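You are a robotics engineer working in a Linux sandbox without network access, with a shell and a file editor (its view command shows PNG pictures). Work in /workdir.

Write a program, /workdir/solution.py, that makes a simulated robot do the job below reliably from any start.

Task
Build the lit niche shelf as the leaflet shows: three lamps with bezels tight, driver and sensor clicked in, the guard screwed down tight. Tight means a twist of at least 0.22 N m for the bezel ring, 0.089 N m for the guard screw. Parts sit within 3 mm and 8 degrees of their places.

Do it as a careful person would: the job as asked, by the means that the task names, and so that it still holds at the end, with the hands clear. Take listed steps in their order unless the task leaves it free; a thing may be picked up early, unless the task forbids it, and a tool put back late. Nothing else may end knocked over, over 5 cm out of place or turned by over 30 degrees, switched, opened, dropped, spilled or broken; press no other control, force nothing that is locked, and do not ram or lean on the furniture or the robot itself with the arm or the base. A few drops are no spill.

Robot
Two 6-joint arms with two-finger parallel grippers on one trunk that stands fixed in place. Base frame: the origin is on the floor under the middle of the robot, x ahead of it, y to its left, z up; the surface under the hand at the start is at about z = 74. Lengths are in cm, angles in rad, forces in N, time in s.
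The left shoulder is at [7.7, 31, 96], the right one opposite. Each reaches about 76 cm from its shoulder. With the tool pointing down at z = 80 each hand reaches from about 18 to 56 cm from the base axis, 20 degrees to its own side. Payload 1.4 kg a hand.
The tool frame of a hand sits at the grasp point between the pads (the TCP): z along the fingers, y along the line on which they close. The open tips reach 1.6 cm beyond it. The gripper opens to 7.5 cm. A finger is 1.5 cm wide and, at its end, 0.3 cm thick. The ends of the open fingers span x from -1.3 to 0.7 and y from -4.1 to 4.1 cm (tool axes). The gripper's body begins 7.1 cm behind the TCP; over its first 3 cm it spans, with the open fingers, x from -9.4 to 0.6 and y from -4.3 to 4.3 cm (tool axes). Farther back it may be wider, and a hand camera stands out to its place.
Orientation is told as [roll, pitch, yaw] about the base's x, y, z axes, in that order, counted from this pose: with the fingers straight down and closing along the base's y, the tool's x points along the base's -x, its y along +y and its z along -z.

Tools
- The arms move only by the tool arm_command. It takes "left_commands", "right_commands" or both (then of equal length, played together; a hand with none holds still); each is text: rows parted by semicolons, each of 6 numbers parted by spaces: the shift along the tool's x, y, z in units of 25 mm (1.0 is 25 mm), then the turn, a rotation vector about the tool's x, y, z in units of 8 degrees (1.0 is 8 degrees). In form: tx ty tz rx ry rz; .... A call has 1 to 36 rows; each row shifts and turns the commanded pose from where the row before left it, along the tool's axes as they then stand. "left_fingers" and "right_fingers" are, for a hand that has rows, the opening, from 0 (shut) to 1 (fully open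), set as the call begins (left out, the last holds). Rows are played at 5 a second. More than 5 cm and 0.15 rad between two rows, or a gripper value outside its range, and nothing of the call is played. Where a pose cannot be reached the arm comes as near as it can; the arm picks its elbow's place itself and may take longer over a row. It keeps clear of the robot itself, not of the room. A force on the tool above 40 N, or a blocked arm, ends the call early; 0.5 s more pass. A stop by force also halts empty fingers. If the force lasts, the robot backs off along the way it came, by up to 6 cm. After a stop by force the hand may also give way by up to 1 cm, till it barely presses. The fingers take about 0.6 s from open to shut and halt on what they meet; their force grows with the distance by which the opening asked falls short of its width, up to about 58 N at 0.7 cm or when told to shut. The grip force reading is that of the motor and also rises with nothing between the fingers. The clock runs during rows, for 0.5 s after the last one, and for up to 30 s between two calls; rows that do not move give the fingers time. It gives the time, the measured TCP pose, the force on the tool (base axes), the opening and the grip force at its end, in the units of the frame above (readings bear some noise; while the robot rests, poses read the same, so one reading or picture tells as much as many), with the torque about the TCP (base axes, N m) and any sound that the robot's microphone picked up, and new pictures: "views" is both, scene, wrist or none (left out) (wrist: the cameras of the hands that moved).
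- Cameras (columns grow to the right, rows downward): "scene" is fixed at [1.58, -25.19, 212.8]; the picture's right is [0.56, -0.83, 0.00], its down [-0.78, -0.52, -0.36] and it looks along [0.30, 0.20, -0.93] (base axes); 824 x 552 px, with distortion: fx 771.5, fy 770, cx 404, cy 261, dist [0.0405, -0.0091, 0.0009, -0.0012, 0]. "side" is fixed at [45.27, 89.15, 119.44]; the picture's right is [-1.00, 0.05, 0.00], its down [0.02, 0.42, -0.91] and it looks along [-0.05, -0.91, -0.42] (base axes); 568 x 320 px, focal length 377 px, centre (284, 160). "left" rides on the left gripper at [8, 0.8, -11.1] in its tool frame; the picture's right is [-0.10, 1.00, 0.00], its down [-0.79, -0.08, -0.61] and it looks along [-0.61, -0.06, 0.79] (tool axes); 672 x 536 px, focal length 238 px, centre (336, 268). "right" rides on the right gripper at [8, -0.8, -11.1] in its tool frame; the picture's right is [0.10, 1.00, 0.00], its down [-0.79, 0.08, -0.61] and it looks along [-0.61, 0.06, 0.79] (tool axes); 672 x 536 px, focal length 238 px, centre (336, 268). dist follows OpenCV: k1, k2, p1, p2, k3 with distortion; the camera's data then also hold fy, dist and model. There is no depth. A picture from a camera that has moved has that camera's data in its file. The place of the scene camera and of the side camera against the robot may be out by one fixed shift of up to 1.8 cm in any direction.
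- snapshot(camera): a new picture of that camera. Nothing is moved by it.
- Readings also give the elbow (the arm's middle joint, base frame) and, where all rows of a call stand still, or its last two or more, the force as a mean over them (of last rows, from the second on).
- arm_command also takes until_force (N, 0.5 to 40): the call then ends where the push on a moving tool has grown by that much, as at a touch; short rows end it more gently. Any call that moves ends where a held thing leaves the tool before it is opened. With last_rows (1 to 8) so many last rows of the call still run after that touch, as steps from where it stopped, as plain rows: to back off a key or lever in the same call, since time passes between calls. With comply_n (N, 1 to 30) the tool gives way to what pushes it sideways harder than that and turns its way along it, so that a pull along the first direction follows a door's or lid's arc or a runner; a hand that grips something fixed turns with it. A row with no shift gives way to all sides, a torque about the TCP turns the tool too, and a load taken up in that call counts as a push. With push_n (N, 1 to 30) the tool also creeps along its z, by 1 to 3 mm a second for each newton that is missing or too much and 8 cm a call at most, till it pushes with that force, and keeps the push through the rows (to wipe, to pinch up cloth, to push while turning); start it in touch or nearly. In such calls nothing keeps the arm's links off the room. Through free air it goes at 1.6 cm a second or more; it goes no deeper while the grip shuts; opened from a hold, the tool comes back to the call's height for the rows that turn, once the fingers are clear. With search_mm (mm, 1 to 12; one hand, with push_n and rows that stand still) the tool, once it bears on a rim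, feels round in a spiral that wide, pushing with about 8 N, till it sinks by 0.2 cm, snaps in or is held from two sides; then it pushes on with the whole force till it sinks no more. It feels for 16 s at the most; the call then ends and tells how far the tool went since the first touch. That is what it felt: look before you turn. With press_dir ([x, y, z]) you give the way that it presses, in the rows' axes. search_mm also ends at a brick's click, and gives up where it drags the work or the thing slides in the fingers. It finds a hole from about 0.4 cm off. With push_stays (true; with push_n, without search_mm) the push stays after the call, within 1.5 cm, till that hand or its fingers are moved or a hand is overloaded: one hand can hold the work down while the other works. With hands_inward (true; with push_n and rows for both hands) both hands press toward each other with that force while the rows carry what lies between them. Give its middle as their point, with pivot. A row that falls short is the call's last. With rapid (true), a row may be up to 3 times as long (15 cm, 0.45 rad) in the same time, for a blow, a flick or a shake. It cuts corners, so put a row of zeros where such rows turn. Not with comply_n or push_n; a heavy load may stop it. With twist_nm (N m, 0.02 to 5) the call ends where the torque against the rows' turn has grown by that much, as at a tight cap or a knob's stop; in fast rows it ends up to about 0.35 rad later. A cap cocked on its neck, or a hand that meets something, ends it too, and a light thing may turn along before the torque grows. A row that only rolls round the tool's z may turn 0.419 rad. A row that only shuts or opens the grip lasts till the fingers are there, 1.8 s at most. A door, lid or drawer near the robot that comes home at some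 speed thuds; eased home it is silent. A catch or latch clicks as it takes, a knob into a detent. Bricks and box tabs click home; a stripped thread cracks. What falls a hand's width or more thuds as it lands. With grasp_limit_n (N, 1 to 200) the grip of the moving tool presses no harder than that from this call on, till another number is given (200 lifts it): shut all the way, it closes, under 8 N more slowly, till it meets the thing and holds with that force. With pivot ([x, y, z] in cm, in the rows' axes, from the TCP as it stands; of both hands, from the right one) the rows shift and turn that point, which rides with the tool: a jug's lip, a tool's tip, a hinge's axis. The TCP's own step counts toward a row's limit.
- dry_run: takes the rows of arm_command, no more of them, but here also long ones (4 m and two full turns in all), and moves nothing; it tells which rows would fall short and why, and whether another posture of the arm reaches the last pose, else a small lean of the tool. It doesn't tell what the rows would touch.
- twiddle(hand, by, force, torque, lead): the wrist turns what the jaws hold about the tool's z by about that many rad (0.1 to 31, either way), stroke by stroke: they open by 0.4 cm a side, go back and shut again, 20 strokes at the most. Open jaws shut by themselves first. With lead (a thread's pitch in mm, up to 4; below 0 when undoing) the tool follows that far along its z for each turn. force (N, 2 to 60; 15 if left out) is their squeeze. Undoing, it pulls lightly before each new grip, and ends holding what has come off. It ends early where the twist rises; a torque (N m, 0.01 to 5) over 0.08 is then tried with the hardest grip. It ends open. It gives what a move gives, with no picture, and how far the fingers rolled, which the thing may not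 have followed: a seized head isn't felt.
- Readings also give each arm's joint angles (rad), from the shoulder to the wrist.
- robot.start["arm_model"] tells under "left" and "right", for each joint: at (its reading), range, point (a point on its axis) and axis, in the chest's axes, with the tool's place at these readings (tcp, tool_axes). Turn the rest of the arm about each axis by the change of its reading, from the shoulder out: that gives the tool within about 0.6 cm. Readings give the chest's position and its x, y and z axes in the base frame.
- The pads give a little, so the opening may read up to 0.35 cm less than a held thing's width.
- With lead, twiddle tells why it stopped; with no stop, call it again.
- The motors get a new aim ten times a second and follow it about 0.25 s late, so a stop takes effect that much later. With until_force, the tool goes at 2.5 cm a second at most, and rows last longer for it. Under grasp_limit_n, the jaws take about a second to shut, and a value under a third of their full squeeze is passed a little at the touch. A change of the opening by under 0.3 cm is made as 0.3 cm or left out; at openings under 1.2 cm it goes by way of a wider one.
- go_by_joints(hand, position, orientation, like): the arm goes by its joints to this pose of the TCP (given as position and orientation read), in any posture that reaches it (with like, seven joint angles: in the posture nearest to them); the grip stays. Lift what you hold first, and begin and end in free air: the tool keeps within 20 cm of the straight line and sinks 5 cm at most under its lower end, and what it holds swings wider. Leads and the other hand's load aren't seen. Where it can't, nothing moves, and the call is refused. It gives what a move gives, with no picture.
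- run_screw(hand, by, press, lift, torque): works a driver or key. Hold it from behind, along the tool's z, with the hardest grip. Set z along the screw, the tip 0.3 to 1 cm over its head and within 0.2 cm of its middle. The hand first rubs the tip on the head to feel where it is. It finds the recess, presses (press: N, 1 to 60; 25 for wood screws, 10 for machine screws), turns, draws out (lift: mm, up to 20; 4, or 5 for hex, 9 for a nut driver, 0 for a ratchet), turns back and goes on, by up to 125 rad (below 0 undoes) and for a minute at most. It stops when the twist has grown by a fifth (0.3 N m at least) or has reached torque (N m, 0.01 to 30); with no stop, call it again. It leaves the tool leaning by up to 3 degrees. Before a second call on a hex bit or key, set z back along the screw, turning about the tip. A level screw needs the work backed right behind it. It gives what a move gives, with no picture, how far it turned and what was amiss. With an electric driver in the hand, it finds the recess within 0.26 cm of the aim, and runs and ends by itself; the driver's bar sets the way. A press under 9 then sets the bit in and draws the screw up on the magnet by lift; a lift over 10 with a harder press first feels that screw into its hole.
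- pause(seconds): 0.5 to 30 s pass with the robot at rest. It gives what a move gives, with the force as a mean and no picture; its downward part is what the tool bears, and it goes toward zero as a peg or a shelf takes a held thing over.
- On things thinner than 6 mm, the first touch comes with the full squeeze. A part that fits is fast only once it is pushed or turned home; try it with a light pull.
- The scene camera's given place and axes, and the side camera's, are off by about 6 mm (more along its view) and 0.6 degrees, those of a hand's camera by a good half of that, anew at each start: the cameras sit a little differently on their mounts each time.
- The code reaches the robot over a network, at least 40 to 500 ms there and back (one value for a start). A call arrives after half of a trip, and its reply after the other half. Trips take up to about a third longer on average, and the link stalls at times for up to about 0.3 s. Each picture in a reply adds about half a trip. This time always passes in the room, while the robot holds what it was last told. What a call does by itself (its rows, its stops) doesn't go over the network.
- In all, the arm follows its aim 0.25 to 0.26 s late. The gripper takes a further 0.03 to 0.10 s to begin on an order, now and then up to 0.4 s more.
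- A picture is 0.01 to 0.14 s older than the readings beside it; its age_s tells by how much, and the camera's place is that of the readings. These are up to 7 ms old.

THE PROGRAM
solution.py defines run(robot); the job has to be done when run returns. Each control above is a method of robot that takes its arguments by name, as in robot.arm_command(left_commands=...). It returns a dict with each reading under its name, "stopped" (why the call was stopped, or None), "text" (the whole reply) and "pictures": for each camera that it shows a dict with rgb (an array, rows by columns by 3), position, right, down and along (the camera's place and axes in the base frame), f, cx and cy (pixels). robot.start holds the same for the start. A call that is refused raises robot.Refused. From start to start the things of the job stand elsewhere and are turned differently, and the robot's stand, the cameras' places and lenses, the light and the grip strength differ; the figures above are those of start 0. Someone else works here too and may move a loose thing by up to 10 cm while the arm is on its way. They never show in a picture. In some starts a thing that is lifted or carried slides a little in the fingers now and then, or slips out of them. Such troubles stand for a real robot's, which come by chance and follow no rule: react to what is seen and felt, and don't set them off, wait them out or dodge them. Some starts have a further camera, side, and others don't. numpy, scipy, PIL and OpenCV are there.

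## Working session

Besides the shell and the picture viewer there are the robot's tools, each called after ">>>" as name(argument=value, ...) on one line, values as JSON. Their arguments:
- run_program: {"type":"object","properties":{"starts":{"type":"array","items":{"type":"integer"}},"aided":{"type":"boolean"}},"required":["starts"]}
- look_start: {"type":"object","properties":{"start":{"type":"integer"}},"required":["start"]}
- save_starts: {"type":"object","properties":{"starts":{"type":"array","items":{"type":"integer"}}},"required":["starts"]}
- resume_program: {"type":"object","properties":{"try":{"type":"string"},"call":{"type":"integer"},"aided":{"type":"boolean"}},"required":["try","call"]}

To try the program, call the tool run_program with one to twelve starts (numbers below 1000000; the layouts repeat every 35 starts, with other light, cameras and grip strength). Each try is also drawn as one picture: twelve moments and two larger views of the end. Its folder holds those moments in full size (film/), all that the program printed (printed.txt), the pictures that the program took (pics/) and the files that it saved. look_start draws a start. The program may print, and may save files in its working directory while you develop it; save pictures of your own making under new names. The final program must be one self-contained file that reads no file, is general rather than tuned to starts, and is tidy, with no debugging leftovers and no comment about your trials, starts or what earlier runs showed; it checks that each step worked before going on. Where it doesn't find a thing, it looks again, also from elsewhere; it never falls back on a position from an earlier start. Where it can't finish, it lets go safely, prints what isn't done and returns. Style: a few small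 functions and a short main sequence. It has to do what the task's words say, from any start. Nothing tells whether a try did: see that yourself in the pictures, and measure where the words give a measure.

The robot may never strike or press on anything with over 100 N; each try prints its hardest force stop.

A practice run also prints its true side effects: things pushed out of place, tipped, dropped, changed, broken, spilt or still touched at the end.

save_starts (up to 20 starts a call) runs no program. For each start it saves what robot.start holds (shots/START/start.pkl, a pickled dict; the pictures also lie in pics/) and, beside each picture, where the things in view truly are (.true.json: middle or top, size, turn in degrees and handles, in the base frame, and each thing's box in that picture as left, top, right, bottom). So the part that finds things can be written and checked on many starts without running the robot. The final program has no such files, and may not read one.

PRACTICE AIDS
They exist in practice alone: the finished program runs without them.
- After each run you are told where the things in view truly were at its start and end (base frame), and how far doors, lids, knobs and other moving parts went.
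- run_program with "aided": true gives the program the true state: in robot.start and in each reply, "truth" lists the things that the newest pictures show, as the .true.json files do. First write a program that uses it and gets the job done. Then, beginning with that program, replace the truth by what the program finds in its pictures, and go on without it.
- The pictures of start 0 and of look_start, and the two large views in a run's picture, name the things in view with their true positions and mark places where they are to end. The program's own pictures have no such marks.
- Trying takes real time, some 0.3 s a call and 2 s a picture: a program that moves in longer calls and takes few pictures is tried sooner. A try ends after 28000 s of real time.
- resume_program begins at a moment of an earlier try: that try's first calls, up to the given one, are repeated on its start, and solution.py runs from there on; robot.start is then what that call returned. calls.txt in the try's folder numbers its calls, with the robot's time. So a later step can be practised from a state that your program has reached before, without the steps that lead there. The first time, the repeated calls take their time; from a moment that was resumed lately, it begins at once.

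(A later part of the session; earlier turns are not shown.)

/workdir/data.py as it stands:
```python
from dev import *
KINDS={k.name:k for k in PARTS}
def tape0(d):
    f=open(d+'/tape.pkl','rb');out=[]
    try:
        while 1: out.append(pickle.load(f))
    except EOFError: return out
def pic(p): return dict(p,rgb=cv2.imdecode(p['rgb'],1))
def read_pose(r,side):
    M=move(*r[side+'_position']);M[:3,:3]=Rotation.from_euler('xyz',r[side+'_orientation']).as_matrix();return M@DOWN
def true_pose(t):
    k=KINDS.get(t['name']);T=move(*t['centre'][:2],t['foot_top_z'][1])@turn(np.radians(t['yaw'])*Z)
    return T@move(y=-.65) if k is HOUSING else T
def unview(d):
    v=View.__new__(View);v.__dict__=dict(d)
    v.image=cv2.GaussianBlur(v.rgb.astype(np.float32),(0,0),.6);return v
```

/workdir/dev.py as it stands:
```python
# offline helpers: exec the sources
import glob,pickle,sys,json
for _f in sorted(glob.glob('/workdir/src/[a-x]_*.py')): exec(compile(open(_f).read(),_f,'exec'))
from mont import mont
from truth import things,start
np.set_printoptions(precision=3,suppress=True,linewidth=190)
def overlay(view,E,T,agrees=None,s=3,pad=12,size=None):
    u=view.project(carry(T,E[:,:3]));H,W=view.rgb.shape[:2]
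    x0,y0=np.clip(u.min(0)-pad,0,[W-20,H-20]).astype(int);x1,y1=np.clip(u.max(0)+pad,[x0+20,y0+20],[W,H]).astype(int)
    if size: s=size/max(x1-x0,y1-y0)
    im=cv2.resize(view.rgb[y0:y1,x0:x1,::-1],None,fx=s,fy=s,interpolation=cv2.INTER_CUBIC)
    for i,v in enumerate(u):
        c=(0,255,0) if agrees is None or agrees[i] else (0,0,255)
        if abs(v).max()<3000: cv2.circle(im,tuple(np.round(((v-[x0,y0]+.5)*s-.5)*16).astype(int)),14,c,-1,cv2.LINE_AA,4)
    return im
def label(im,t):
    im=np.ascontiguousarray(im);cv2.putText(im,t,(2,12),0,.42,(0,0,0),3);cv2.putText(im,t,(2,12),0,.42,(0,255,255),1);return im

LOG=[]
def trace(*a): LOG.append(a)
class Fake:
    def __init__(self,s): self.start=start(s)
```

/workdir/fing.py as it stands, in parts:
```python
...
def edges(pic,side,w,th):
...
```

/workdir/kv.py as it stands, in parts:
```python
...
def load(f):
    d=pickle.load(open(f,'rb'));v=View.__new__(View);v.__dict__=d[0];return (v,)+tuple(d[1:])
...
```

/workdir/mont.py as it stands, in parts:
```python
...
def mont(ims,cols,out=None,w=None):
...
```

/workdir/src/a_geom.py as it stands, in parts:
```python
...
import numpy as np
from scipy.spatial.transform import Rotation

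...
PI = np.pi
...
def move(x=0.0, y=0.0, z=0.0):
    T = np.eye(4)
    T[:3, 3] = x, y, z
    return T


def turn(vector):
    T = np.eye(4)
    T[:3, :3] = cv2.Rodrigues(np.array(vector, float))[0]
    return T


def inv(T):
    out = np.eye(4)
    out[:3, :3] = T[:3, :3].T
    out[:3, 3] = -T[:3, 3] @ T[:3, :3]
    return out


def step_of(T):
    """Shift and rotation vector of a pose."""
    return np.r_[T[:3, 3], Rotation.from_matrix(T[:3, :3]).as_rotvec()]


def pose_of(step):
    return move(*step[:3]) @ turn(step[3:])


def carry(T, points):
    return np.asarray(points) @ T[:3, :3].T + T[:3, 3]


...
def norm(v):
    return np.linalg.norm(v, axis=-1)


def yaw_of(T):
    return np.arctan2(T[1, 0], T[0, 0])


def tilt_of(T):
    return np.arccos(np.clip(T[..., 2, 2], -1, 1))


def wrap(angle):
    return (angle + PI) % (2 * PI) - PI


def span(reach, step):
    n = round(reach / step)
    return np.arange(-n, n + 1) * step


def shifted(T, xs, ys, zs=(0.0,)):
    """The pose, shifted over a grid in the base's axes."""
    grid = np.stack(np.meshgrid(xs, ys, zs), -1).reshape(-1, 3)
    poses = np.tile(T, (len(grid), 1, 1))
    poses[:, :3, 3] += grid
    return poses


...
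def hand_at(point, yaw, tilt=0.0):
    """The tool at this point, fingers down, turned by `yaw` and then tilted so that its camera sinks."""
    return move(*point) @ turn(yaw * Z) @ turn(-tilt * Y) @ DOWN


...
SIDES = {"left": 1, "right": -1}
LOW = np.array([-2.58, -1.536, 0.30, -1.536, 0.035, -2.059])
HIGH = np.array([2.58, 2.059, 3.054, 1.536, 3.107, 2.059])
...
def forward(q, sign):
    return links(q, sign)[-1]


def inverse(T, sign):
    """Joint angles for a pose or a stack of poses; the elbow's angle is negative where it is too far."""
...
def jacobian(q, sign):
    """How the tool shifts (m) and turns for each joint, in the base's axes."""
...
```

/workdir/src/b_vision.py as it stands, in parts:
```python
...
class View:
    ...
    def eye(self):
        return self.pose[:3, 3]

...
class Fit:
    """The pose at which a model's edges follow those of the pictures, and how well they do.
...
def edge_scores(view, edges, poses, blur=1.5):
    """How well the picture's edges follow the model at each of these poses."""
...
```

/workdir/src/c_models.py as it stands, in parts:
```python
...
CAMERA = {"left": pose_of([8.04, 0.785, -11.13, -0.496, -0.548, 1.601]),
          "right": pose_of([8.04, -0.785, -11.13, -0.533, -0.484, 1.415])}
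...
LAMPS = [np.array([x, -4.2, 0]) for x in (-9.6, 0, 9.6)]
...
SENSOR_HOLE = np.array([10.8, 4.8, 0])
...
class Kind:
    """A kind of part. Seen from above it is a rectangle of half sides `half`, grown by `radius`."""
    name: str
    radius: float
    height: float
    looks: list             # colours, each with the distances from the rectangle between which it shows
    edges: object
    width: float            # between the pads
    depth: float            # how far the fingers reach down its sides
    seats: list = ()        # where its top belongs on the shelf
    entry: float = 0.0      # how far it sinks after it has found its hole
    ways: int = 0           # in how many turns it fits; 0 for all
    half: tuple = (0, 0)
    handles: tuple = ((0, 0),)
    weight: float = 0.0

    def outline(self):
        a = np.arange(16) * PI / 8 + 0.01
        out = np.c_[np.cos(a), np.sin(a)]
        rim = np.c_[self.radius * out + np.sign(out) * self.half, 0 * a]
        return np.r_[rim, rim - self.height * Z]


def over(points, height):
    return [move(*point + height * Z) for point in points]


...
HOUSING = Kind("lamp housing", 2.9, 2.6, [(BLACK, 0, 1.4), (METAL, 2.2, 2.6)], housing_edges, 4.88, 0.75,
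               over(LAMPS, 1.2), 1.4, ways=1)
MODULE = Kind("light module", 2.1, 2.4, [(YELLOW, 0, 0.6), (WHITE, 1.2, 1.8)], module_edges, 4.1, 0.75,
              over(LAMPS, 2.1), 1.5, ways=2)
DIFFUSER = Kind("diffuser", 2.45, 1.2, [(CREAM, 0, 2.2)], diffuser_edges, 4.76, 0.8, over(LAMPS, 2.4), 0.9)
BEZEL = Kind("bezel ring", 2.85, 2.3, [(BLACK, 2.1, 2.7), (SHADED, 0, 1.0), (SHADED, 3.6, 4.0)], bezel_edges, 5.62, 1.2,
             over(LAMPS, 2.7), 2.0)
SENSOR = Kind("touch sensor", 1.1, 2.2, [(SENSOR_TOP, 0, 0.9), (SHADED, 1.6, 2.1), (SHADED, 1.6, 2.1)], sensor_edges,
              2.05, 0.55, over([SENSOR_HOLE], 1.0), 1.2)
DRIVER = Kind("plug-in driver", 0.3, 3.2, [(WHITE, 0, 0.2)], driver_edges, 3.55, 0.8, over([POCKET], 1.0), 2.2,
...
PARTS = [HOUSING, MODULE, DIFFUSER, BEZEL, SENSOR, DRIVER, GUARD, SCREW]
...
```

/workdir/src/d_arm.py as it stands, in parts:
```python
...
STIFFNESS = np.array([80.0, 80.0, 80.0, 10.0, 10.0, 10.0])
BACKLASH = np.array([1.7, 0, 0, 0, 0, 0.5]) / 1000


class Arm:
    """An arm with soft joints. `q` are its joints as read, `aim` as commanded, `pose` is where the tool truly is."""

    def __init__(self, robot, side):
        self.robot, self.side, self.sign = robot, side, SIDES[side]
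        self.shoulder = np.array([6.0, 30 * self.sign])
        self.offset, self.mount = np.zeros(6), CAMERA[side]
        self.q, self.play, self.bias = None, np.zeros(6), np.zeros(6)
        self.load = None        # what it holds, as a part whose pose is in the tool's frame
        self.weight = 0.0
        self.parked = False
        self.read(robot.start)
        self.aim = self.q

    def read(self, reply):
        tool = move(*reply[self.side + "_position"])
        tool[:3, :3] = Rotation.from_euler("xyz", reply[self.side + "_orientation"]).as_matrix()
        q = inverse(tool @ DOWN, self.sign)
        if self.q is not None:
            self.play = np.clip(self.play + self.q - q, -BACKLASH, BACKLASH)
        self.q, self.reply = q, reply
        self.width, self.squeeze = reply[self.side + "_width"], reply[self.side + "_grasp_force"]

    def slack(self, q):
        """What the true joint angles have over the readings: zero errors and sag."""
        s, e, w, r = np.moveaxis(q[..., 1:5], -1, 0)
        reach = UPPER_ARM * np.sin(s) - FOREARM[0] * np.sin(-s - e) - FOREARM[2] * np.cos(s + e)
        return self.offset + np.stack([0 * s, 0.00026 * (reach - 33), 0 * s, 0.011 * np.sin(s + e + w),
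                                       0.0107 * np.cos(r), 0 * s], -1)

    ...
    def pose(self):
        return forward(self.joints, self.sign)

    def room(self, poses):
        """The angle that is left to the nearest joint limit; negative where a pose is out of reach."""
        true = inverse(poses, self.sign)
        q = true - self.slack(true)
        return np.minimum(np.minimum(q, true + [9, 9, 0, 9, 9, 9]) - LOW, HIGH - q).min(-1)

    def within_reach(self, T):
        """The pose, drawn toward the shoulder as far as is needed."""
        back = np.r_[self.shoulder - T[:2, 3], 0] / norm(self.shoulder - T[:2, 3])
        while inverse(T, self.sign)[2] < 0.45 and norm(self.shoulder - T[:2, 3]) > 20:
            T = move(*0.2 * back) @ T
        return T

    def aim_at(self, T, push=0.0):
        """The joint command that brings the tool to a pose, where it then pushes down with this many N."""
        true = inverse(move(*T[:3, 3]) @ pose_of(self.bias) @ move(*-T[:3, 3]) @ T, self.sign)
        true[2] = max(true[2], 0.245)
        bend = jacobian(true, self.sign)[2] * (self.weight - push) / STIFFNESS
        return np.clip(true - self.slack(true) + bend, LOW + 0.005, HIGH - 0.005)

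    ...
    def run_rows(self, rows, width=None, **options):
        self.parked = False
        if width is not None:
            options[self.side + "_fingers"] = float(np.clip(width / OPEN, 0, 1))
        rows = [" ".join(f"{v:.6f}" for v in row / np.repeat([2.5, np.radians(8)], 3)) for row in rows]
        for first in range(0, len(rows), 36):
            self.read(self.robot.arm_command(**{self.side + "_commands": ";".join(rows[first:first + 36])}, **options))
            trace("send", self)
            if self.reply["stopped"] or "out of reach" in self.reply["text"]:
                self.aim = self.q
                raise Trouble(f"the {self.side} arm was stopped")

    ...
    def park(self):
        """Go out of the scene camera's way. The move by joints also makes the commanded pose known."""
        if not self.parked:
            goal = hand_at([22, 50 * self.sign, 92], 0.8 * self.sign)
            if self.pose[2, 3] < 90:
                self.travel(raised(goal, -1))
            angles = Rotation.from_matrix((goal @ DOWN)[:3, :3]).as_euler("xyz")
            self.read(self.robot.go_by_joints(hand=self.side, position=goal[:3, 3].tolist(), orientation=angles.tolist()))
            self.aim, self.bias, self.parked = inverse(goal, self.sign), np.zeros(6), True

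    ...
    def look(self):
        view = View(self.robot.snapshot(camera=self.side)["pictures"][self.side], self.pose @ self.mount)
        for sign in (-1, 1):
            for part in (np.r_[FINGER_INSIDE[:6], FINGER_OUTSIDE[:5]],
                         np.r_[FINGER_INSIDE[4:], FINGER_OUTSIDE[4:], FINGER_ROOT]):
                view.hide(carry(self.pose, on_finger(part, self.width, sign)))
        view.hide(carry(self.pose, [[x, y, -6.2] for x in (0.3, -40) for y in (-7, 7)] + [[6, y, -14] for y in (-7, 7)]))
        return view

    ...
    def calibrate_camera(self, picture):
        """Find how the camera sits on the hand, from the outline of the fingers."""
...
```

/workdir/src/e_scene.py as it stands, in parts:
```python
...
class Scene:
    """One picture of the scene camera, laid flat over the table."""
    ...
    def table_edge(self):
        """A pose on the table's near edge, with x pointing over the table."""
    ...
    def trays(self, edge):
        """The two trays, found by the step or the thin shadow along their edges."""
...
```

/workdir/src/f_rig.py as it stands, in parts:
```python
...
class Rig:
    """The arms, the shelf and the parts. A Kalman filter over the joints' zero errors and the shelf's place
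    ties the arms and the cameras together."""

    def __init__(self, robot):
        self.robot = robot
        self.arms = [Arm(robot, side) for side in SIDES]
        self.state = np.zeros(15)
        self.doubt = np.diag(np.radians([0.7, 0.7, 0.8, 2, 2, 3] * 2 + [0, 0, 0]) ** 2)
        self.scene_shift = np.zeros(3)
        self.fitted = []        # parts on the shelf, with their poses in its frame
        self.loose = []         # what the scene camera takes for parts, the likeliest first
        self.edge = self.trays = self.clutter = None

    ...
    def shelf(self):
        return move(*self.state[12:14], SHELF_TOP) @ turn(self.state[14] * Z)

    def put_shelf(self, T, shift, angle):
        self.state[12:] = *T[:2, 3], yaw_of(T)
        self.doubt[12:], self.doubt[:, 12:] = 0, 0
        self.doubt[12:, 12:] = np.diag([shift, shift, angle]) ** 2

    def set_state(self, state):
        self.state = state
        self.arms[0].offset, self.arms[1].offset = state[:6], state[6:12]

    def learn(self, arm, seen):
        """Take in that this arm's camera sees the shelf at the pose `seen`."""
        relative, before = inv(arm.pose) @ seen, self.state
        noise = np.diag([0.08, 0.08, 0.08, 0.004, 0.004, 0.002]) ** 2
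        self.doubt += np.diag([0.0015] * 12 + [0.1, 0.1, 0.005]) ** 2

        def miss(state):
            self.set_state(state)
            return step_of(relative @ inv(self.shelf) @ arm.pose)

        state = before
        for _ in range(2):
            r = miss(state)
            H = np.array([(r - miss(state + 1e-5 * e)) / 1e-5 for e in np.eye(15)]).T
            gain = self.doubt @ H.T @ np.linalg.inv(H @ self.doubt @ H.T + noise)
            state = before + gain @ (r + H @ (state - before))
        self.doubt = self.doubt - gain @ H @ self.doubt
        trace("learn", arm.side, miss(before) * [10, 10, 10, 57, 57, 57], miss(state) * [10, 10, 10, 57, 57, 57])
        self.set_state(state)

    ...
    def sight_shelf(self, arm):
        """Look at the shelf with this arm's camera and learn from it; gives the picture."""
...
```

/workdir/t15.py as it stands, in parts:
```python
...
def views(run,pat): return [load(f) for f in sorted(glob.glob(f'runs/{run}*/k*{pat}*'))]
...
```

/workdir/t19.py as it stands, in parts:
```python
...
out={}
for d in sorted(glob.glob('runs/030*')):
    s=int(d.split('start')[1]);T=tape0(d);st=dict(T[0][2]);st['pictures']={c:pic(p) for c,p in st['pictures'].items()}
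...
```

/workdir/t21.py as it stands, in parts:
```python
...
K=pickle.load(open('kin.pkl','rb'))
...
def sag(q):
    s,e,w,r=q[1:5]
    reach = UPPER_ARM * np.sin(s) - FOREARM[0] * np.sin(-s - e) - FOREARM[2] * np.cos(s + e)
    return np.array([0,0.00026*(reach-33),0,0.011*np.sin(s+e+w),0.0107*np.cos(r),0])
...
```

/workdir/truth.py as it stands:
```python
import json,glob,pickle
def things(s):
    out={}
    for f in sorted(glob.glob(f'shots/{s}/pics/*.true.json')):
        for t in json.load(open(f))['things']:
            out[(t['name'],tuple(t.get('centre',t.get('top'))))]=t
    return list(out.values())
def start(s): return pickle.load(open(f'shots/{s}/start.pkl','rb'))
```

```bash
cd /workdir && cat > t25.py <<'E'
exec(open('t21.py').read().split("names=")[0])
def fk(x,q,sg,play=0):
    C=move(42,20*sg,82)
    return C@pose_of(np.r_[x[6:11],0])@inv(C)@forward(q+play+sag(q)+x[:6],sg)
def evaluate(sp,nom,sig,tilt,show=False,n=3):
    allr=[]
    for key,rows in K.items():
        sg=SIDES[key[1]]
        Q=[inverse(hand_at([x,y*sg,z],0),sg) for x,y,z in nom]
        def r1(x,rows): return np.array([np.r_[(true-(R:=fk(x,q,sg,play)))[:3,3]/.1,R[:3,:3]@step_of(inv(R)@true)[3:]/.004] for q,play,true in rows])
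        def res(x):
            return np.r_[r1(x,rows[:n]).ravel(),x[:6]/np.radians(sig),x[6:9]/3,x[9:]/tilt,np.concatenate([(fk(x,q,sg)-forward(q+sag(q),sg))[:3,3]/sp for q in Q])]
        x=least_squares(res,np.zeros(11),x_scale=[.01]*6+[1]*3+[.01]*2).x;r=r1(x,rows[3:]);allr.append(np.median(abs(r),0))
        if show: print(key,np.degrees(x[:6]),x[6:9],np.degrees(x[9:]),np.median(abs(r),0)*[1,1,1,.23,.23,.23])
    a=np.array(allr)*[1,1,1,.23,.23,.23];return np.round(np.sqrt((a**2).mean(0)),2).tolist(),a[:,:3].max().round(1)
nom=[(30,10,85),(48,10,80),(48,35,85),(30,45,80)]
for sp in (.5,1.5,100):
  for tilt in (1e-5,.01):
    print(sp,tilt,evaluate(sp,nom,[.7,.5,.5,3,2,3],tilt))
print(evaluate(1.5,nom,[.7,.5,.5,3,2,3],.01,True))
print(evaluate(1.5,nom,[.7,.5,.5,3,2,3],.01,True,20))
E
python3 t25.py
```

```text
0.5 1e-05 ([1.5, 1.75, 1.59, 0.5, 0.28, 0.34], np.float64(5.2))
0.5 0.01 ([1.46, 1.79, 1.3, 0.43, 0.24, 0.32], np.float64(6.1))
1.5 1e-05 ([2.28, 1.84, 1.59, 0.5, 0.28, 0.34], np.float64(5.3))
1.5 0.01 ([2.21, 1.86, 1.34, 0.46, 0.24, 0.32], np.float64(5.9))
100 1e-05 ([2.53, 1.84, 1.59, 0.49, 0.28, 0.34], np.float64(5.7))
100 0.01 ([2.44, 1.88, 1.38, 0.46, 0.25, 0.32], np.float64(5.8))
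(11, 'left') [-0.6  0.  -0.   0.1 -0.8  1.8] [-0.2 -0.2  0. ] [-0.1  0.1] [2.5 0.6 1.6 0.2 0.1 0.5]
(11, 'right') [ 0.6 -0.1 -0.1 -2.   2.2  2.8] [-1.  -0.2  0.1] [-0.2 -0.2] [0.1 2.  1.3 0.3 0.3 0.6]
(13, 'left') [ 0.4 -0.  -0.  -0.5  2.2 -0.6] [-0.2 -0.4  0.2] [ 0.2 -0.4] [0.8 0.9 1.2 0.6 0.2 0.1]
(13, 'right') [ 0.3 -0.1 -0.1 -3.7  1.6 -2.8] [-1.6  0.5  0.3] [ 0.1 -0.3] [0.2 0.8 0.7 0.1 0.1 0.1]
(15, 'left') [ 0.2  0.   0.   0.5  0.4 -1. ] [ 0.2  0.1 -0.1] [0.1 0. ] [0.5 1.  2.1 0.8 0.3 0.3]
(15, 'right') [0.1 0.1 0.  2.8 0.5 0.6] [ 0.6 -0.2 -0.3] [-0.1  0.1] [5.2 2.3 2.4 0.5 0.2 0.1]
(2, 'left') [ 0.3  0.   0.   1.9  1.9 -4.2] [ 0.6 -0.4 -0.1] [ 0.2 -0.2] [2.  2.1 0.4 0.1 0.1 0.2]
(2, 'right') [-0.   0.1  0.   3.5  1.   0.9] [ 1.2  0.1 -0.3] [-0.2 -0.1] [0.8 0.4 0.7 0.7 0.3 0.2]
(20, 'left') [-0.5  0.2 -0.   7.7 -0.5  1.3] [ 2.5  0.5 -0.7] [-0.   0.3] [4.1 5.9 2.8 0.1 0.3 0. ]
(20, 'right') [-0.2  0.  -0.  -0.5 -0.   2.5] [-0.4 -0.2 -0.1] [-0. -0.] [1.2 0.3 1.6 0.6 0.2 0.1]
(22, 'left') [ 0.2 -0.   0.  -0.3  0.6 -0.3] [-0.   0.1  0.1] [ 0.2 -0.1] [0.5 0.6 0.5 0.6 0.2 0.4]
(22, 'right') [-0.4  0.  -0.   1.6 -0.6 -1.6] [ 0.2 -0.  -0.1] [0. 0.] [3.8 1.9 1.3 0.1 0.2 0.3]
(24, 'left') [ 0.4 -0.  -0.   0.1  2.4 -2.1] [-0.1 -0.7  0.1] [ 0.1 -0.1] [2.6 0.8 0.4 0.3 0.1 0.1]
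(24, 'right') [ 0.5 -0.  -0.  -0.3  2.3  4.5] [-0.2 -0.1 -0. ] [-0.2 -0.3] [0.5 1.3 1.6 0.2 0.2 0.1]
(3, 'left') [-0.3  0.   0.   1.1 -1.3  3.4] [ 0.6  0.6 -0.1] [-0.1 -0. ] [1.8 1.5 1.3 0.6 0.3 0.2]
(3, 'right') [ 0.2 -0.1 -0.1 -2.9  0.9  2.4] [-1.2 -0.2  0.1] [-0.  -0.2] [0.6 1.4 1.5 0.7 0.2 0.4]
(31, 'left') [ 0.1 -0.  -0.  -0.9  1.3 -0.1] [-0.5 -0.3  0.1] [ 0.1 -0.2] [1.3 0.7 0.2 0.7 0.2 0.3]
(31, 'right') [ 0.3 -0.   0.  -0.8 -0.4  1.3] [-0.1 -0.7 -0.1] [-0.  -0.1] [2.2 2.3 1.8 0.4 0.3 0.6]
(5, 'left') [0.2 0.1 0.  3.1 1.3 2.2] [ 0.9  0.2 -0.2] [ 0.2 -0. ] [3.2 3.  0.4 0.4 0.2 0.1]
(5, 'right') [ 0.1 -0.   0.   0.3 -1.6 -3. ] [ 0.4 -0.6  0.1] [0.1 0. ] [2.6 1.6 0.6 0.1 0.2 0.5]
(7, 'left') [ 0.1 -0.1 -0.1 -3.   0.3 -1.8] [-1.2 -0.1  0.1] [-0.1 -0.1] [1.9 0.6 1.3 0.1 0.4 0.3]
(7, 'right') [ 0.6  0.  -0.   0.5  3.2 -0.3] [-0.   0.5 -0. ] [-0.3 -0.3] [1.3 0.5 0.5 0.6 0.1 0.5]
(8, 'left') [ 0.1 -0.   0.   0.3  0.3  1.5] [ 0.1  0.2 -0. ] [ 0.1 -0.1] [0.3 0.5 1.2 0.2 0.2 0.2]
(8, 'right') [0.  0.1 0.  3.4 0.9 4.3] [ 1.1 -0.2 -0.2] [-0.2  0. ] [2.3 1.6 0.8 0.4 0.4 0.2]
([2.21, 1.86, 1.34, 0.46, 0.24, 0.32], np.float64(5.9))
(11, 'left') [-0.2  0.2 -0.2  0.3 -1.1  1.8] [0.1 0.3 0.1] [ 0.  -0.1] [0.3 0.2 0.3 0.1 0.1 0.1]
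(11, 'right') [ 0.6  0.7 -0.4 -1.5  1.9  3.1] [-0.7 -0.1  0.5] [-0.1 -1.2] [0.7 0.6 0.6 0.2 0.2 0.4]
(13, 'left') [ 0.5  0.6 -0.  -0.3  2.1 -0.4] [-0.  -0.4  0.5] [-0.2 -0.9] [0.2 0.4 0.2 0.1 0.2 0.1]
(13, 'right') [ 0.4 -0.2  0.2 -3.8  1.7 -2.8] [-1.5  0.5  0.3] [ 0.1 -0.4] [0.3 0.2 0.4 0.1 0.1 0.1]
(15, 'left') [ 0.   0.5  0.2  0.4 -0.4 -0.9] [0.4 0.1 0.4] [ 0.2 -0.9] [0.3 0.6 0.1 0.1 0.1 0.1]
(15, 'right') [ 0.8 -0.4  0.3  3.9 -0.7  1.3] [ 1.7 -0.8 -0.5] [-0.8 -1.3] [1.7 0.5 0.8 0.1 0.4 0.1]
(2, 'left') [ 0.6 -0.1 -0.1  2.4  1.7 -4.2] [ 0.9 -0.4 -0.2] [ 0.3 -0.4] [0.4 0.6 0.3 0.1 0.  0.1]
(2, 'right') [-0.   0.4  0.2  3.5 -0.   1. ] [ 1.6 -0.1  0.1] [-0.4 -1.1] [0.2 0.3 0.2 0.  0.1 0.1]
(20, 'left') [ 0.  -0.7  0.   8.9 -1.7  1.9] [ 3.3  1.  -1.2] [ 1.1 -0.4] [2.1 2.6 0.9 0.  0.2 0. ]
(20, 'right') [-0.1  0.3  0.1 -0.5 -0.7  2.6] [-0.1 -0.3  0.3] [-0.1 -0.6] [0.2 0.4 0.3 0.1 0.2 0.1]
(22, 'left') [ 0.1  0.5 -0.1  0.1  0.1 -0.1] [0.2 0.  0.3] [ 0.1 -0.9] [0.3 0.2 0.3 0.1 0.1 0. ]
(22, 'right') [-0.  -0.1 -0.4  2.5 -1.  -1.4] [ 0.7 -0.2 -0.4] [-0.2 -0.5] [0.5 0.5 0.4 0.  0.1 0.1]
(24, 'left') [ 0.9  0.3 -0.1  0.2  2.4 -1.5] [ 0.1 -0.2  0.3] [ 0.  -0.3] [0.2 0.4 0.4 0.1 0.1 0.1]
(24, 'right') [ 0.6  0.1  0.3 -0.4  2.   4.5] [-0.  -0.1  0.3] [-0.3 -0.7] [0.1 0.4 0.4 0.1 0.2 0.2]
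(3, 'left') [-0.7  0.4  0.3  1.  -2.1  2.8] [0.7 0.4 0.4] [ 0.1 -1. ] [0.2 0.4 0.4 0.1 0.2 0.1]
(3, 'right') [-0.2  0.4 -0.1 -3.1  0.1  2.2] [-1.3 -0.   0.5] [-0.2 -0.9] [0.1 0.4 0.4 0.2 0.1 0.1]
(31, 'left') [ 0.2  0.6 -0.1 -0.9  0.9 -0.2] [-0.2 -0.2  0.5] [-0.1 -0.9] [0.2 0.4 0.3 0.1 0.2 0.1]
(31, 'right') [-0.2  0.3  0.1 -0.7 -1.2  1.3] [-0.1 -0.3  0.3] [-0.3 -1. ] [0.3 0.2 0.4 0.1 0.1 0.1]
(5, 'left') [ 0.3  0.5 -1.2  4.5  1.1  2.3] [ 1.1  0.  -0.4] [ 0.1 -0.6] [1.5 0.4 0.5 0.  0.2 0.1]
(5, 'right') [-0.8 -0.4  0.   0.6 -2.2 -3.4] [ 0.2  0.  -0.2] [-0.3 -0.1] [0.2 0.6 0.3 0.2 0.2 0.2]
(7, 'left') [-0.3 -0.9 -0.  -2.4 -0.3 -2.4] [-1.1 -0.2 -0.3] [ 0.4 -0.7] [1.4 0.3 2.7 0.2 0.5 0.1]
(7, 'right') [0.7 0.4 0.2 0.5 2.5 0.1] [0.3 0.3 0.4] [-0.3 -1.1] [0.2 0.4 0.3 0.1 0.1 0.1]
(8, 'left') [ 0.1  0.6 -0.   0.1 -0.1  1.4] [0.2 0.2 0.5] [ 0.1 -0.6] [0.4 0.5 0.3 0.1 0.2 0.1]
(8, 'right') [ 0.1  0.1 -0.6  4.3  0.5  4.5] [ 1.3 -0.2 -0.4] [-0.3 -0.5] [0.6 0.7 0.4 0.2 0.2 0.1]
([0.76, 0.68, 0.69, 0.12, 0.2, 0.13], np.float64(2.7))
```

```bash
cd /workdir && cat mont.py t7.py | head -60; python3 - <<'E'
import pickle,glob
from truth import things
for t in things(20): print({k:v for k,v in t.items() if k not in('box',)})
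E
```

```text
import sys,cv2,numpy as np
def mont(ims,cols,out=None,w=None):
    if w: ims=[cv2.resize(i,(w,int(i.shape[0]*w/i.shape[1])),interpolation=cv2.INTER_AREA if w<i.shape[1] else cv2.INTER_CUBIC) for i in ims]
    H=max(i.shape[0] for i in ims);W=max(i.shape[1] for i in ims)
    rows=(len(ims)+cols-1)//cols
    M=np.zeros((rows*H,cols*W,3),np.uint8)
    for k,i in enumerate(ims):
        M[k//cols*H:k//cols*H+i.shape[0],k%cols*W:k%cols*W+i.shape[1]]=i
    if out: cv2.imwrite(out,M)
    return M
if __name__=='__main__':
    out,cols,w=sys.argv[1],int(sys.argv[2]),int(sys.argv[3])
    mont([cv2.imread(f) for f in sys.argv[4:]],cols,out,w or None)
from dev import *
def top(view,z=75.5,s=4.0,box=(12,82,-58,64)):
    xs=np.arange(box[1],box[0],-1/s);ys=np.arange(box[3],box[2],-1/s)
    P=np.stack([xs[:,None]+0*ys,ys+0*xs[:,None],z+0*(xs[:,None]+ys)],-1)
    return sample(view.rgb,view.project(P))
if __name__=='__main__':
    ims=[label(top(View(start(s)['pictures']['scene']),s=float(sys.argv[1]))[...,::-1],str(s)) for s in map(int,sys.argv[3:])]
    mont(ims,int(sys.argv[2]),'v/a.png')
{'name': 'niche shelf', 'centre': [48.5, 9.6, 75.4], 'size': [30.0, 17.0, 2.8], 'yaw': 0.0, 'tilt': 0, 'foot_top_z': [74.0, 76.8]}
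{'name': 'lamp housing', 'centre': [30.9, 52.6, 76.0], 'size': [5.8, 7.1, 2.6], 'yaw': -45.0, 'tilt': 16, 'foot_top_z': [73.5, 78.5]}
{'name': 'light module', 'centre': [46.1, 55.5, 75.2], 'size': [4.2, 4.2, 2.4], 'yaw': 136.0, 'tilt': 20, 'foot_top_z': [73.3, 77.2]}
{'name': 'diffuser', 'centre': [59.7, 51.2, 75.5], 'size': [4.9, 4.9, 1.2], 'yaw': -170.0, 'tilt': 0, 'foot_top_z': [74.9, 76.1]}
{'name': 'lamp housing', 'centre': [37.5, 41.0, 76.2], 'size': [5.8, 7.1, 2.6], 'yaw': -90.0, 'tilt': 0, 'foot_top_z': [74.9, 77.5]}
{'name': 'light module', 'centre': [46.7, 37.6, 76.1], 'size': [4.2, 4.2, 2.4], 'yaw': -7.0, 'tilt': 18, 'foot_top_z': [74.3, 77.9]}
{'name': 'diffuser', 'centre': [55.2, 41.0, 75.5], 'size': [4.9, 4.9, 1.2], 'yaw': -90.0, 'tilt': 0, 'foot_top_z': [74.9, 76.1]}
{'name': 'lamp housing', 'centre': [37.5, 32.0, 76.2], 'size': [5.8, 7.1, 2.6], 'yaw': -90.0, 'tilt': 0, 'foot_top_z': [74.9, 77.5]}
{'name': 'light module', 'centre': [50.8, 25.0, 75.2], 'size': [4.2, 4.2, 2.4], 'yaw': 125.0, 'tilt': 0, 'foot_top_z': [74.0, 76.4]}
{'name': 'diffuser', 'centre': [71.8, 35.6, 74.6], 'size': [4.9, 4.9, 1.2], 'yaw': -143.0, 'tilt': 0, 'foot_top_z': [74.0, 75.2]}
{'name': 'driver guard', 'centre': [52.1, -22.9, 75.5], 'size': [16.4, 4.3, 1.3], 'yaw': 86.0, 'tilt': 0, 'foot_top_z': [74.9, 76.2]}
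{'name': 'bezel ring', 'centre': [36.2, -5.0, 75.1], 'size': [5.7, 5.7, 2.3], 'yaw': -163.0, 'tilt': 0, 'foot_top_z': [74.0, 76.3]}
{'name': 'bezel ring', 'centre': [36.0, -21.0, 76.0], 'size': [5.7, 5.7, 2.3], 'yaw': -90.0, 'tilt': 0, 'foot_top_z': [74.9, 77.2]}
{'name': 'bezel ring', 'centre': [33.2, -32.5, 75.9], 'size': [5.7, 5.7, 2.3], 'yaw': 15.0, 'tilt': 18, 'foot_top_z': [73.7, 78.2]}
{'name': 'plug-in driver', 'centre': [44.0, -15.8, 76.6], 'size': [11.0, 3.6, 3.2], 'yaw': -90.0, 'tilt': 0, 'foot_top_z': [75.0, 78.2]}
{'name': 'touch sensor', 'centre': [57.1, -38.0, 75.1], 'size': [2.2, 2.2, 2.2], 'yaw': -102.0, 'tilt': 180, 'foot_top_z': [74.0, 76.2]}
```

```bash
cd /workdir && python3 t7.py 5 2 20 24; ls -t v | head -3
```

```text
a.png
c.png
b.png
```

View /workdir/v/a.png

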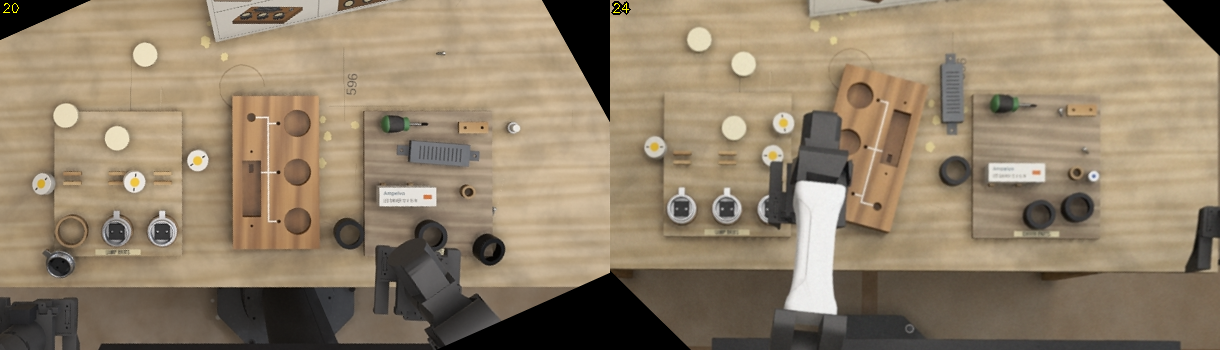

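```bash
cd /workdir && python3 - <<'E'
import re
p='src/d_arm.py';s=open(p).read()
s=s.replace("""        self.offset, self.mount = np.zeros(6), CAMERA[side]
""","""        self.mount = CAMERA[side]
        self.set_errors(USUAL_ERRORS)
""")
s=s.replace("""BACKLASH = np.array([1.7, 0, 0, 0, 0, 0.5]) / 1000
""","""BACKLASH = np.array([1.7, 0, 0, 0, 0, 0.5]) / 1000
# An arm's errors: the zeros of its six joints, then a shift and a tilt of the whole arm.
USUAL_ERRORS = np.array([0, 0.005, 0, 0, 0, 0, 0, 0, 0.3, 0, -0.012])
ERROR_SPREAD = np.array([0.012, 0.009, 0.009, 0.05, 0.035, 0.05, 3, 3, 3, 0.006, 0.006])
""")
s=s.replace("""    def read(self, reply):
""","""    def set_errors(self, errors):
        middle = move(42, 20 * self.sign, 82)
        self.offset, self.frame = errors[:6], middle @ pose_of(np.r_[errors[6:], 0]) @ inv(middle)

    def first_doubt(self):
        \"\"\"The covariance of its errors, which leave the tool within a centimetre or so in front of the robot.\"\"\"
        sure = np.diag(1 / ERROR_SPREAD ** 2)
        for x, y in ((30, 10), (48, 10), (48, 35), (30, 45)):
            J = 100 * jacobian(inverse(hand_at([x, y * self.sign, 82], 0), self.sign), self.sign)[:3]
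            J = np.c_[J, np.eye(3), np.cross([X, Y], [x - 42, (y - 20) * self.sign, 0]).T]
            sure += J.T @ J / 0.7 ** 2
        return np.linalg.inv(sure)

    def read(self, reply):
""")
s=s.replace("""        return forward(self.joints, self.sign)

    def room(self, poses):
        \"\"\"The angle that is left to the nearest joint limit; negative where a pose is out of reach.\"\"\"
        true = inverse(poses, self.sign)
        q = true - self.slack(true)
        return np.minimum(np.minimum(q, true + [9, 9, 0, 9, 9, 9]) - LOW, HIGH - q).min(-1)
""","""        return self.frame @ forward(self.joints, self.sign)

    def margins(self, poses):
        \"\"\"The angle that each joint has left at these poses, both in truth and as it is read.\"\"\"
        q = inverse(inv(self.frame) @ poses, self.sign)
        both = np.array([q - self.slack(q), inverse(poses, self.sign)])
        return np.minimum(both - LOW, HIGH - both).min(0)
""")
s=s.replace("""        while inverse(T, self.sign)[2] < 0.45 and""","""        while self.margins(T)[2] < 0.13 and""")
s=s.replace("""        true = inverse(move(*T[:3, 3]) @ pose_of(self.bias) @ move(*-T[:3, 3]) @ T, self.sign)
""","""        true = inverse(inv(self.frame) @ move(*T[:3, 3]) @ pose_of(self.bias) @ move(*-T[:3, 3]) @ T, self.sign)
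""")
open(p,'w').write(s)
p='src/f_rig.py';s=open(p).read()
s=s.replace("""        self.state = np.zeros(15)
        self.doubt = np.diag(np.radians([0.7, 0.7, 0.8, 2, 2, 3] * 2 + [0, 0, 0]) ** 2)
""","""        self.state = np.r_[USUAL_ERRORS, USUAL_ERRORS, 0, 0, 0]
        self.doubt = block_diag(*[arm.first_doubt() for arm in self.arms], np.eye(3))
""")
s=s.replace("self.state[12:14]","self.state[-3:-1]").replace("self.state[14]","self.state[-1]").replace("[12:]","[-3:]").replace("[:, 12:]","[:, -3:]").replace("[12:, 12:]","[-3:, -3:]")
s=s.replace("""        self.arms[0].offset, self.arms[1].offset = state[:6], state[6:12]
""","""        for arm, errors in zip(self.arms, state[:-3].reshape(2, -1)):
            arm.set_errors(errors)
""")
s=s.replace("np.diag([0.0015] * 12 + [0.1, 0.1, 0.005]) ** 2","np.diag(([0.001] * 6 + [0.04] * 3 + [0] * 2) * 2 + [0.1, 0.1, 0.005]) ** 2").replace("np.eye(15)","np.eye(len(state))")
s=s.replace("A Kalman filter over the joints' zero errors and","A Kalman filter over the arms' errors and")
open(p,'w').write(s)
p='src/a_geom.py';s=open(p).read()
s=s.replace("from scipy.spatial","from scipy.linalg import block_diag\nfrom scipy.spatial")
open(p,'w').write(s)
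E
cat > t26.py <<'E'
# re-run calibration offline from the tapes and store corrected part views
from data import *
out={}
for d in sorted(glob.glob('runs/030*')):
    s=int(d.split('start')[1]);T=tape0(d);st=dict(T[0][2]);st['pictures']={c:pic(p) for c,p in st['pictures'].items()}
    class R:
        start=st
        @staticmethod
        def snapshot(camera): return {'pictures':{camera:pic(cur['pictures'][camera])}}
    rig=Rig(R);LOG.clear();views=[]
    for a in rig.arms: a.calibrate_camera(st['pictures'][a.side])
    ks={k[3]:k for k in (pickle.load(open(f,'rb')) for f in sorted(glob.glob(d+'/k*_view.pkl')))};scenes=0
    for n,(name,a,cur) in enumerate(T):
        if name in('arm_command','go_by_joints'):
            for arm in rig.arms: arm.read(cur)
        if name=='snapshot' and a['camera']=='scene':
            scenes+=1
            if scenes==1:
                sc=Scene(R.snapshot('scene')['pictures']['scene'],rig.arms);seen=sc.shelf();rig.put_shelf(seen,1.5,.015)
            else:
                rig.scene_shift=(rig.shelf-seen)[:3,3];rig.edge=move(*rig.scene_shift)@sc.table_edge();rig.trays=[move(*rig.scene_shift)@t for t in sc.trays(sc.table_edge())]
                scene=Scene(R.snapshot('scene')['pictures']['scene'],rig.arms,rig.scene_shift)
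        elif name=='snapshot':
            arm=rig.arms[a['camera']=='right']
            if scenes==1: rig.sight_shelf(arm)
            elif n in ks:
                v=arm.look();views.append(({k:x for k,x in v.__dict__.items() if k!='image'},ks[n][1],ks[n][2],arm.side,arm.pose))
    sh=true_pose([t for t in things(s) if t['name']=='niche shelf'][0])
    print(s,np.degrees(rig.state[:6]).round(1),rig.state[6:9].round(1),np.degrees(rig.state[11:17]).round(1),rig.state[17:20].round(1),'shelf err',(rig.shelf-sh)[:2,3].round(2),np.degrees(wrap(yaw_of(rig.shelf)-yaw_of(sh))).round(1),'res',max(abs(l[3][:3]).max() for l in LOG if l[0]=='learn').round(1),max(abs(l[3][3:]).max() for l in LOG if l[0]=='learn').round(2))
    rig.robot=None
    for a in rig.arms: a.robot=a.reply=None
    out[s]=dict(views=views,state=rig.state,edge=rig.edge,trays=rig.trays,mounts=[a.mount for a in rig.arms],shift=rig.scene_shift,scene=scene.view.__dict__)
pickle.dump(out,open('views.pkl','wb'))
E
python3 t26.py
```

```text
11 [-0.4  0.4  0.1  0.  -1.3  1.9] [0.2 0.2 0.3] [ 0.3  0.2 -0.  -1.8  2.1  3. ] [-0.8  0.2  0.3] shelf err [0.15 0.02] -0.4 res 0.9 0.15
13 [ 0.3  0.3 -0.  -0.4  2.1 -0.3] [-0.1 -0.5  0.3] [ 0.4  0.1 -0.  -3.6  1.2 -3. ] [-1.4  0.4  0.5] shelf err [-0.02 -0.12] 0.3 res 0.3 0.16
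15 [-0.   0.4  0.1  0.5  0.  -0.7] [0.4 0.1 0.1] [ 0.3  0.5 -0.1  3.1  0.2  0.5] [ 1.  -0.2 -0. ] shelf err [0.06 0.07] 0.3 res 0.4 0.17
2 [ 0.3  0.4 -0.   2.   1.6 -4.1] [ 0.7 -0.4  0.1] [-0.   0.5  0.   3.5  0.6  0.8] [1.4 0.1 0. ] shelf err [-0.03 -0.03] 0.1 res 0.3 0.21
20 [-0.4  0.8 -0.1  7.6 -1.   1.1] [ 2.9  0.1 -0.3] [-0.3  0.3 -0.   0.  -0.3  2.7] [-0.1 -0.5  0.2] shelf err [ 0.08 -0.5 ] -0.1 res 0.9 0.24
22 [-0.   0.3 -0.  -0.   0.3 -0.3] [ 0.1 -0.1  0.3] [-0.2  0.5 -0.   1.7 -1.  -1.6] [ 0.6 -0.   0.1] shelf err [0.06 0.17] 0.3 res 0.6 0.19
24 [ 0.5  0.3  0.   0.4  2.2 -2. ] [ 0.1 -0.6  0.3] [ 0.4  0.3 -0.  -0.3  2.1  4.6] [-0.2  0.   0.2] shelf err [-0.11  0.11] 0.1 res 0.3 0.12
3 [-0.4  0.4  0.1  1.1 -1.8  2.8] [0.6 0.4 0.2] [ 0.1  0.2 -0.  -2.7  0.6  2.8] [-1.2 -0.3  0.3] shelf err [-0.08 -0.15] -0.5 res 0.3 0.13
31 [ 0.2  0.3  0.  -0.7  1.  -0.6] [-0.3 -0.1  0.3] [-0.1  0.3  0.  -0.7 -0.6  1.6] [-0.2 -0.3  0.2] shelf err [-0.07  0.09] -0.5 res 0.3 0.12
5 [ 0.3  0.5 -0.   3.2  1.   2. ] [1.2 0.1 0.1] [-0.5  0.3  0.1  0.6 -1.9 -2.8] [ 0.4 -0.2  0.3] shelf err [ 0.01 -0.11] -0.6 res 0.6 0.17
7 [-0.   0.2  0.  -3.  -0.2 -2.6] [-1.  -0.2  0.3] [ 0.4  0.4 -0.   0.6  3.1  0.1] [0.1 0.6 0.2] shelf err [ 0.15 -0.01] -0.6 res 0.3 0.1
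8 [-0.1  0.3  0.   0.6 -0.1  1.5] [0.3 0.1 0.2] [ 0.   0.5 -0.   3.5  0.5  4.1] [ 1.3 -0.1  0.1] shelf err [-0.1   0.11] -0.0 res 0.3 0.15
```

```bash
cd /workdir && cat > src/g_parts.py <<'E'


# ---------------------------------------------------------------- loose parts in the hands' pictures

def leanings(most):
    """Upright, and leaning to all sides by up to this angle."""
    rings = np.linspace(0, most, round(most / 0.27) + 1)[1:]
    return [move()] + [turn(t * np.array([np.cos(a), np.sin(a), 0])) for t in rings for a in np.arange(8) * PI / 4]


def refit(views, kind, T, shift=0.5):
    """The fit of a part that lies near this pose."""
    lean = 0.3 if kind.leans else 0.02
    return Fit(views, kind.edges, T, [shift] * 3 + [lean, lean, 0.2 if kind.ways else 1e-4], (4, 3, 2, 2))


def search_part(view, kind, near, reach=2.0):
    """The best fit of a part within reach of a pose."""
    starts = []
    turns = [turn((a + b) * Z) for a in np.arange(3 - kind.ways) * PI for b in span(0.1, 0.1)] if any(kind.half) else leanings(kind.leans)
    for R in turns:
        poses = shifted(near @ R, span(reach, 0.2), span(reach, 0.2), span(1, 1))
        scores = edge_scores(view, kind.edges(carry(inv(near @ R), view.eye))[::2], poses, 2.0)
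        starts.append((scores.max(), poses[np.argmax(scores)]))
    fits = []
    for _, T in sorted(starts, key=lambda each: -each[0])[:4]:
        T = refit([view], kind, T).pose
        if kind.ways and not any(kind.half):
            poses = [T @ turn(a * Z) for a in np.arange(0, 2 * PI / kind.ways, 0.08)]
            T = max(poses, key=lambda T: edge_scores(view, kind.edges(carry(inv(T), view.eye)), T, 1.0))
        fits.append(refit([view], kind, T))
    return max(fits, key=lambda fit: fit.score)
E
python3 - <<'E'
p='/workdir/src/c_models.py';s=open(p).read()
s=s.replace("""    weight: float = 0.0
""","""    weight: float = 0.0
    leans: float = 0.0      # how far it may lean where it lies
""")
s=s.replace("1.4, ways=1)","1.4, ways=1, leans=0.35)").replace("1.5, ways=2)","1.5, ways=2, leans=0.8)").replace("over(LAMPS, 2.4), 0.9)","over(LAMPS, 2.4), 0.9,\n                leans=0.3)").replace("over(LAMPS, 2.7), 2.0)","over(LAMPS, 2.7), 2.0, leans=0.3)").replace("over([SENSOR_HOLE], 1.0), 1.2)","over([SENSOR_HOLE], 1.0), 1.2, leans=0.3)")
open(p,'w').write(s)
E
cat > t27.py <<'E'
from data import *
from multiprocessing import Pool
import time
V=pickle.load(open('views.pkl','rb'))
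def centre(k,T): return carry(T,[0,.65*(k is HOUSING),-k.height/2])
def one(a):
    s,i=a;vd,name,T,side,ap=V[s]['views'][i];k=KINDS[name];v=unview(vd);t0=time.time()
    f=search_part(v,k,T);c=centre(k,f.pose)
    t=min([t for t in things(s) if t['name']==name],key=lambda t:norm(t['centre'][:2]-c[:2]))
    e=c-t['centre'];ye=np.degrees(wrap((yaw_of(f.pose)-np.radians(t['yaw']))*k.ways))/max(k.ways,1);te=np.degrees(tilt_of(f.pose))-t['tilt']
    im=label(overlay(v,f.edges[0],f.pose,f.agrees,size=150),f'{s}/{i} {f.share:.2f} {t["tilt"]}')
    return s,i,name,f.share,e,ye,te,t['tilt'],time.time()-t0,im,(T-f.pose)[:3,3]
names=sys.argv[1:] or [k.name for k in PARTS[:-1]]
jobs=[(s,i) for s in V for i,v in enumerate(V[s]['views']) if any(n in v[1] for n in names)]
R=Pool().map(one,jobs);bad=[]
np.set_printoptions(precision=2)
for k in PARTS[:-1]:
    r=[x for x in R if x[2]==k.name]
    if not r: continue
    ok=[x for x in r if norm(x[4])<.8 and abs(x[5])<8 and abs(x[6])<6]
    print(k.name,len(ok),'/',len(r),'share min %.2f med %.2f'%(min(x[3] for x in ok),np.median([x[3] for x in ok])),'mean',np.mean([x[4] for x in ok],0),'sd',np.std([x[4] for x in ok],0),'yaw %.1f tilt %.1f'%(np.std([x[5] for x in ok]),np.sqrt(np.mean([x[6]**2 for x in ok]))),'t %.1f'%np.mean([x[8] for x in r]),'scene off',abs(np.array([x[10] for x in ok])).max(0))
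    for x in r:
        if not any(x is o for o in ok): print('   ',x[:2],round(x[3],2),x[4],'yaw %.0f tilt %.0f true %d'%x[5:8]);bad.append(x[9])
if bad: mont(bad[:24],8,'v/a.png')
E
nproc; OMP_NUM_THREADS=1 python3 t27.py
```

```text
2
lamp housing 33 / 35 share min 0.74 med 0.89 mean [-0.03  0.01 -0.08] sd [0.18 0.13 0.13] yaw 0.6 tilt 2.5 t 1.6 scene off [1.12 1.96 0.72]
    (2, 9) 0.88 [-0.03  0.02  0.03] yaw 1 tilt 6 true 0
    (3, 9) 0.46 [ 50.42 -14.02   0.56] yaw -141 tilt 16 true 0
light module 31 / 36 share min 0.90 med 0.98 mean [-0.07  0.02  0.09] sd [0.19 0.13 0.11] yaw 0.5 tilt 1.2 t 1.4 scene off [1.28 2.03 0.99]
    (13, 3) 0.28 [ -4.4  -54.81  -0.2 ] yaw 39 tilt 7 true 0
    (20, 9) 0.99 [-2.07 -0.5  -1.39] yaw -0 tilt -0 true 18
    (20, 12) 0.83 [0.86 0.63 0.32] yaw -1 tilt -1 true 20
    (31, 5) 0.24 [ -2.55 -51.05  -0.98] yaw -85 tilt 16 true 0
    (8, 5) 0.24 [-14.72 -43.34   0.05] yaw -48 tilt 13 true 0
diffuser 32 / 34 share min 0.89 med 0.97 mean [-0.02  0.02  0.02] sd [0.18 0.12 0.15] yaw 0.0 tilt 1.1 t 0.2 scene off [1.78 1.38 0.53]
    (20, 11) 0.16 [-0.37  0.93 -0.91] yaw 0 tilt 21 true 0
    (7, 11) 1.0 [-1.02 -0.24 -1.51] yaw 0 tilt 3 true 0
bezel ring 29 / 36 share min 0.76 med 0.95 mean [ 0.03 -0.08 -0.14] sd [0.18 0.14 0.09] yaw 0.0 tilt 1.3 t 0.4 scene off [1.63 2.1  0.59]
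    (15, 6) 0.29 [18.48  1.46  1.18] yaw 0 tilt 14 true 0
    (15, 7) 0.23 [15.08  5.34  0.95] yaw 0 tilt 23 true 0
    (15, 18) 0.37 [-7.03 66.18  0.91] yaw 0 tilt 29 true 0
    (20, 13) 0.16 [-15.    68.69  -0.97] yaw 0 tilt 17 true 0
    (22, 6) 0.18 [2.79 3.53 1.15] yaw 0 tilt 23 true 0
    (3, 2) 0.8 [-0.01 -0.26 -0.35] yaw 0 tilt 6 true 0
    (31, 8) 0.18 [-0.81 -4.38 -0.98] yaw 0 tilt 6 true 0Traceback (most recent call last):
  File "/workdir/t27.py", line 21, in <module>
    print(k.name,len(ok),'/',len(r),'share min %.2f med %.2f'%(min(x[3] for x in ok),np.median([x[3] for x in ok])),'mean',np.mean([x[4] for x in ok],0),'sd',np.std([x[4] for x in ok],0),'yaw %.1f tilt %.1f'%(np.std([x[5] for x in ok]),np.sqrt(np.mean([x[6]**2 for x in ok]))),'t %.1f'%np.mean([x[8] for x in r]),'scene off',abs(np.array([x[10] for x in ok])).max(0))
                                                               ~~~^^^^^^^^^^^^^^^^^^
ValueError: min() iterable argument is empty
```

```bash
cd /workdir && sed -i 's/^    print(k.name,len(ok)/    if ok: print(k.name,len(ok)/' t27.py && OMP_NUM_THREADS=1 python3 t27.py sensor driver guard bezel | grep -v "^bezel"
```

```text
multiprocessing.pool.RemoteTraceback: 
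"""
Traceback (most recent call last):
  File "/workdir/t27.py", line 8, in one
    f=search_part(v,k,T);c=centre(k,f.pose)
  File "/workdir/src/g_parts.py", line 23, in search_part
    scores = edge_scores(view, kind.edges(carry(inv(near @ R), view.eye))[::2], poses, 2.0)
                               ~~~~~~~~~~^^^^^^^^^^^^^^^^^^^^^^^^^^^^^^^^
TypeError: 'NoneType' object is not callable
"""

The above exception was the direct cause of the following exception:

Traceback (most recent call last):
  File "/workdir/t27.py", line 15, in <module>
    R=Pool().map(one,jobs);bad=[]
TypeError: 'NoneType' object is not callable
```

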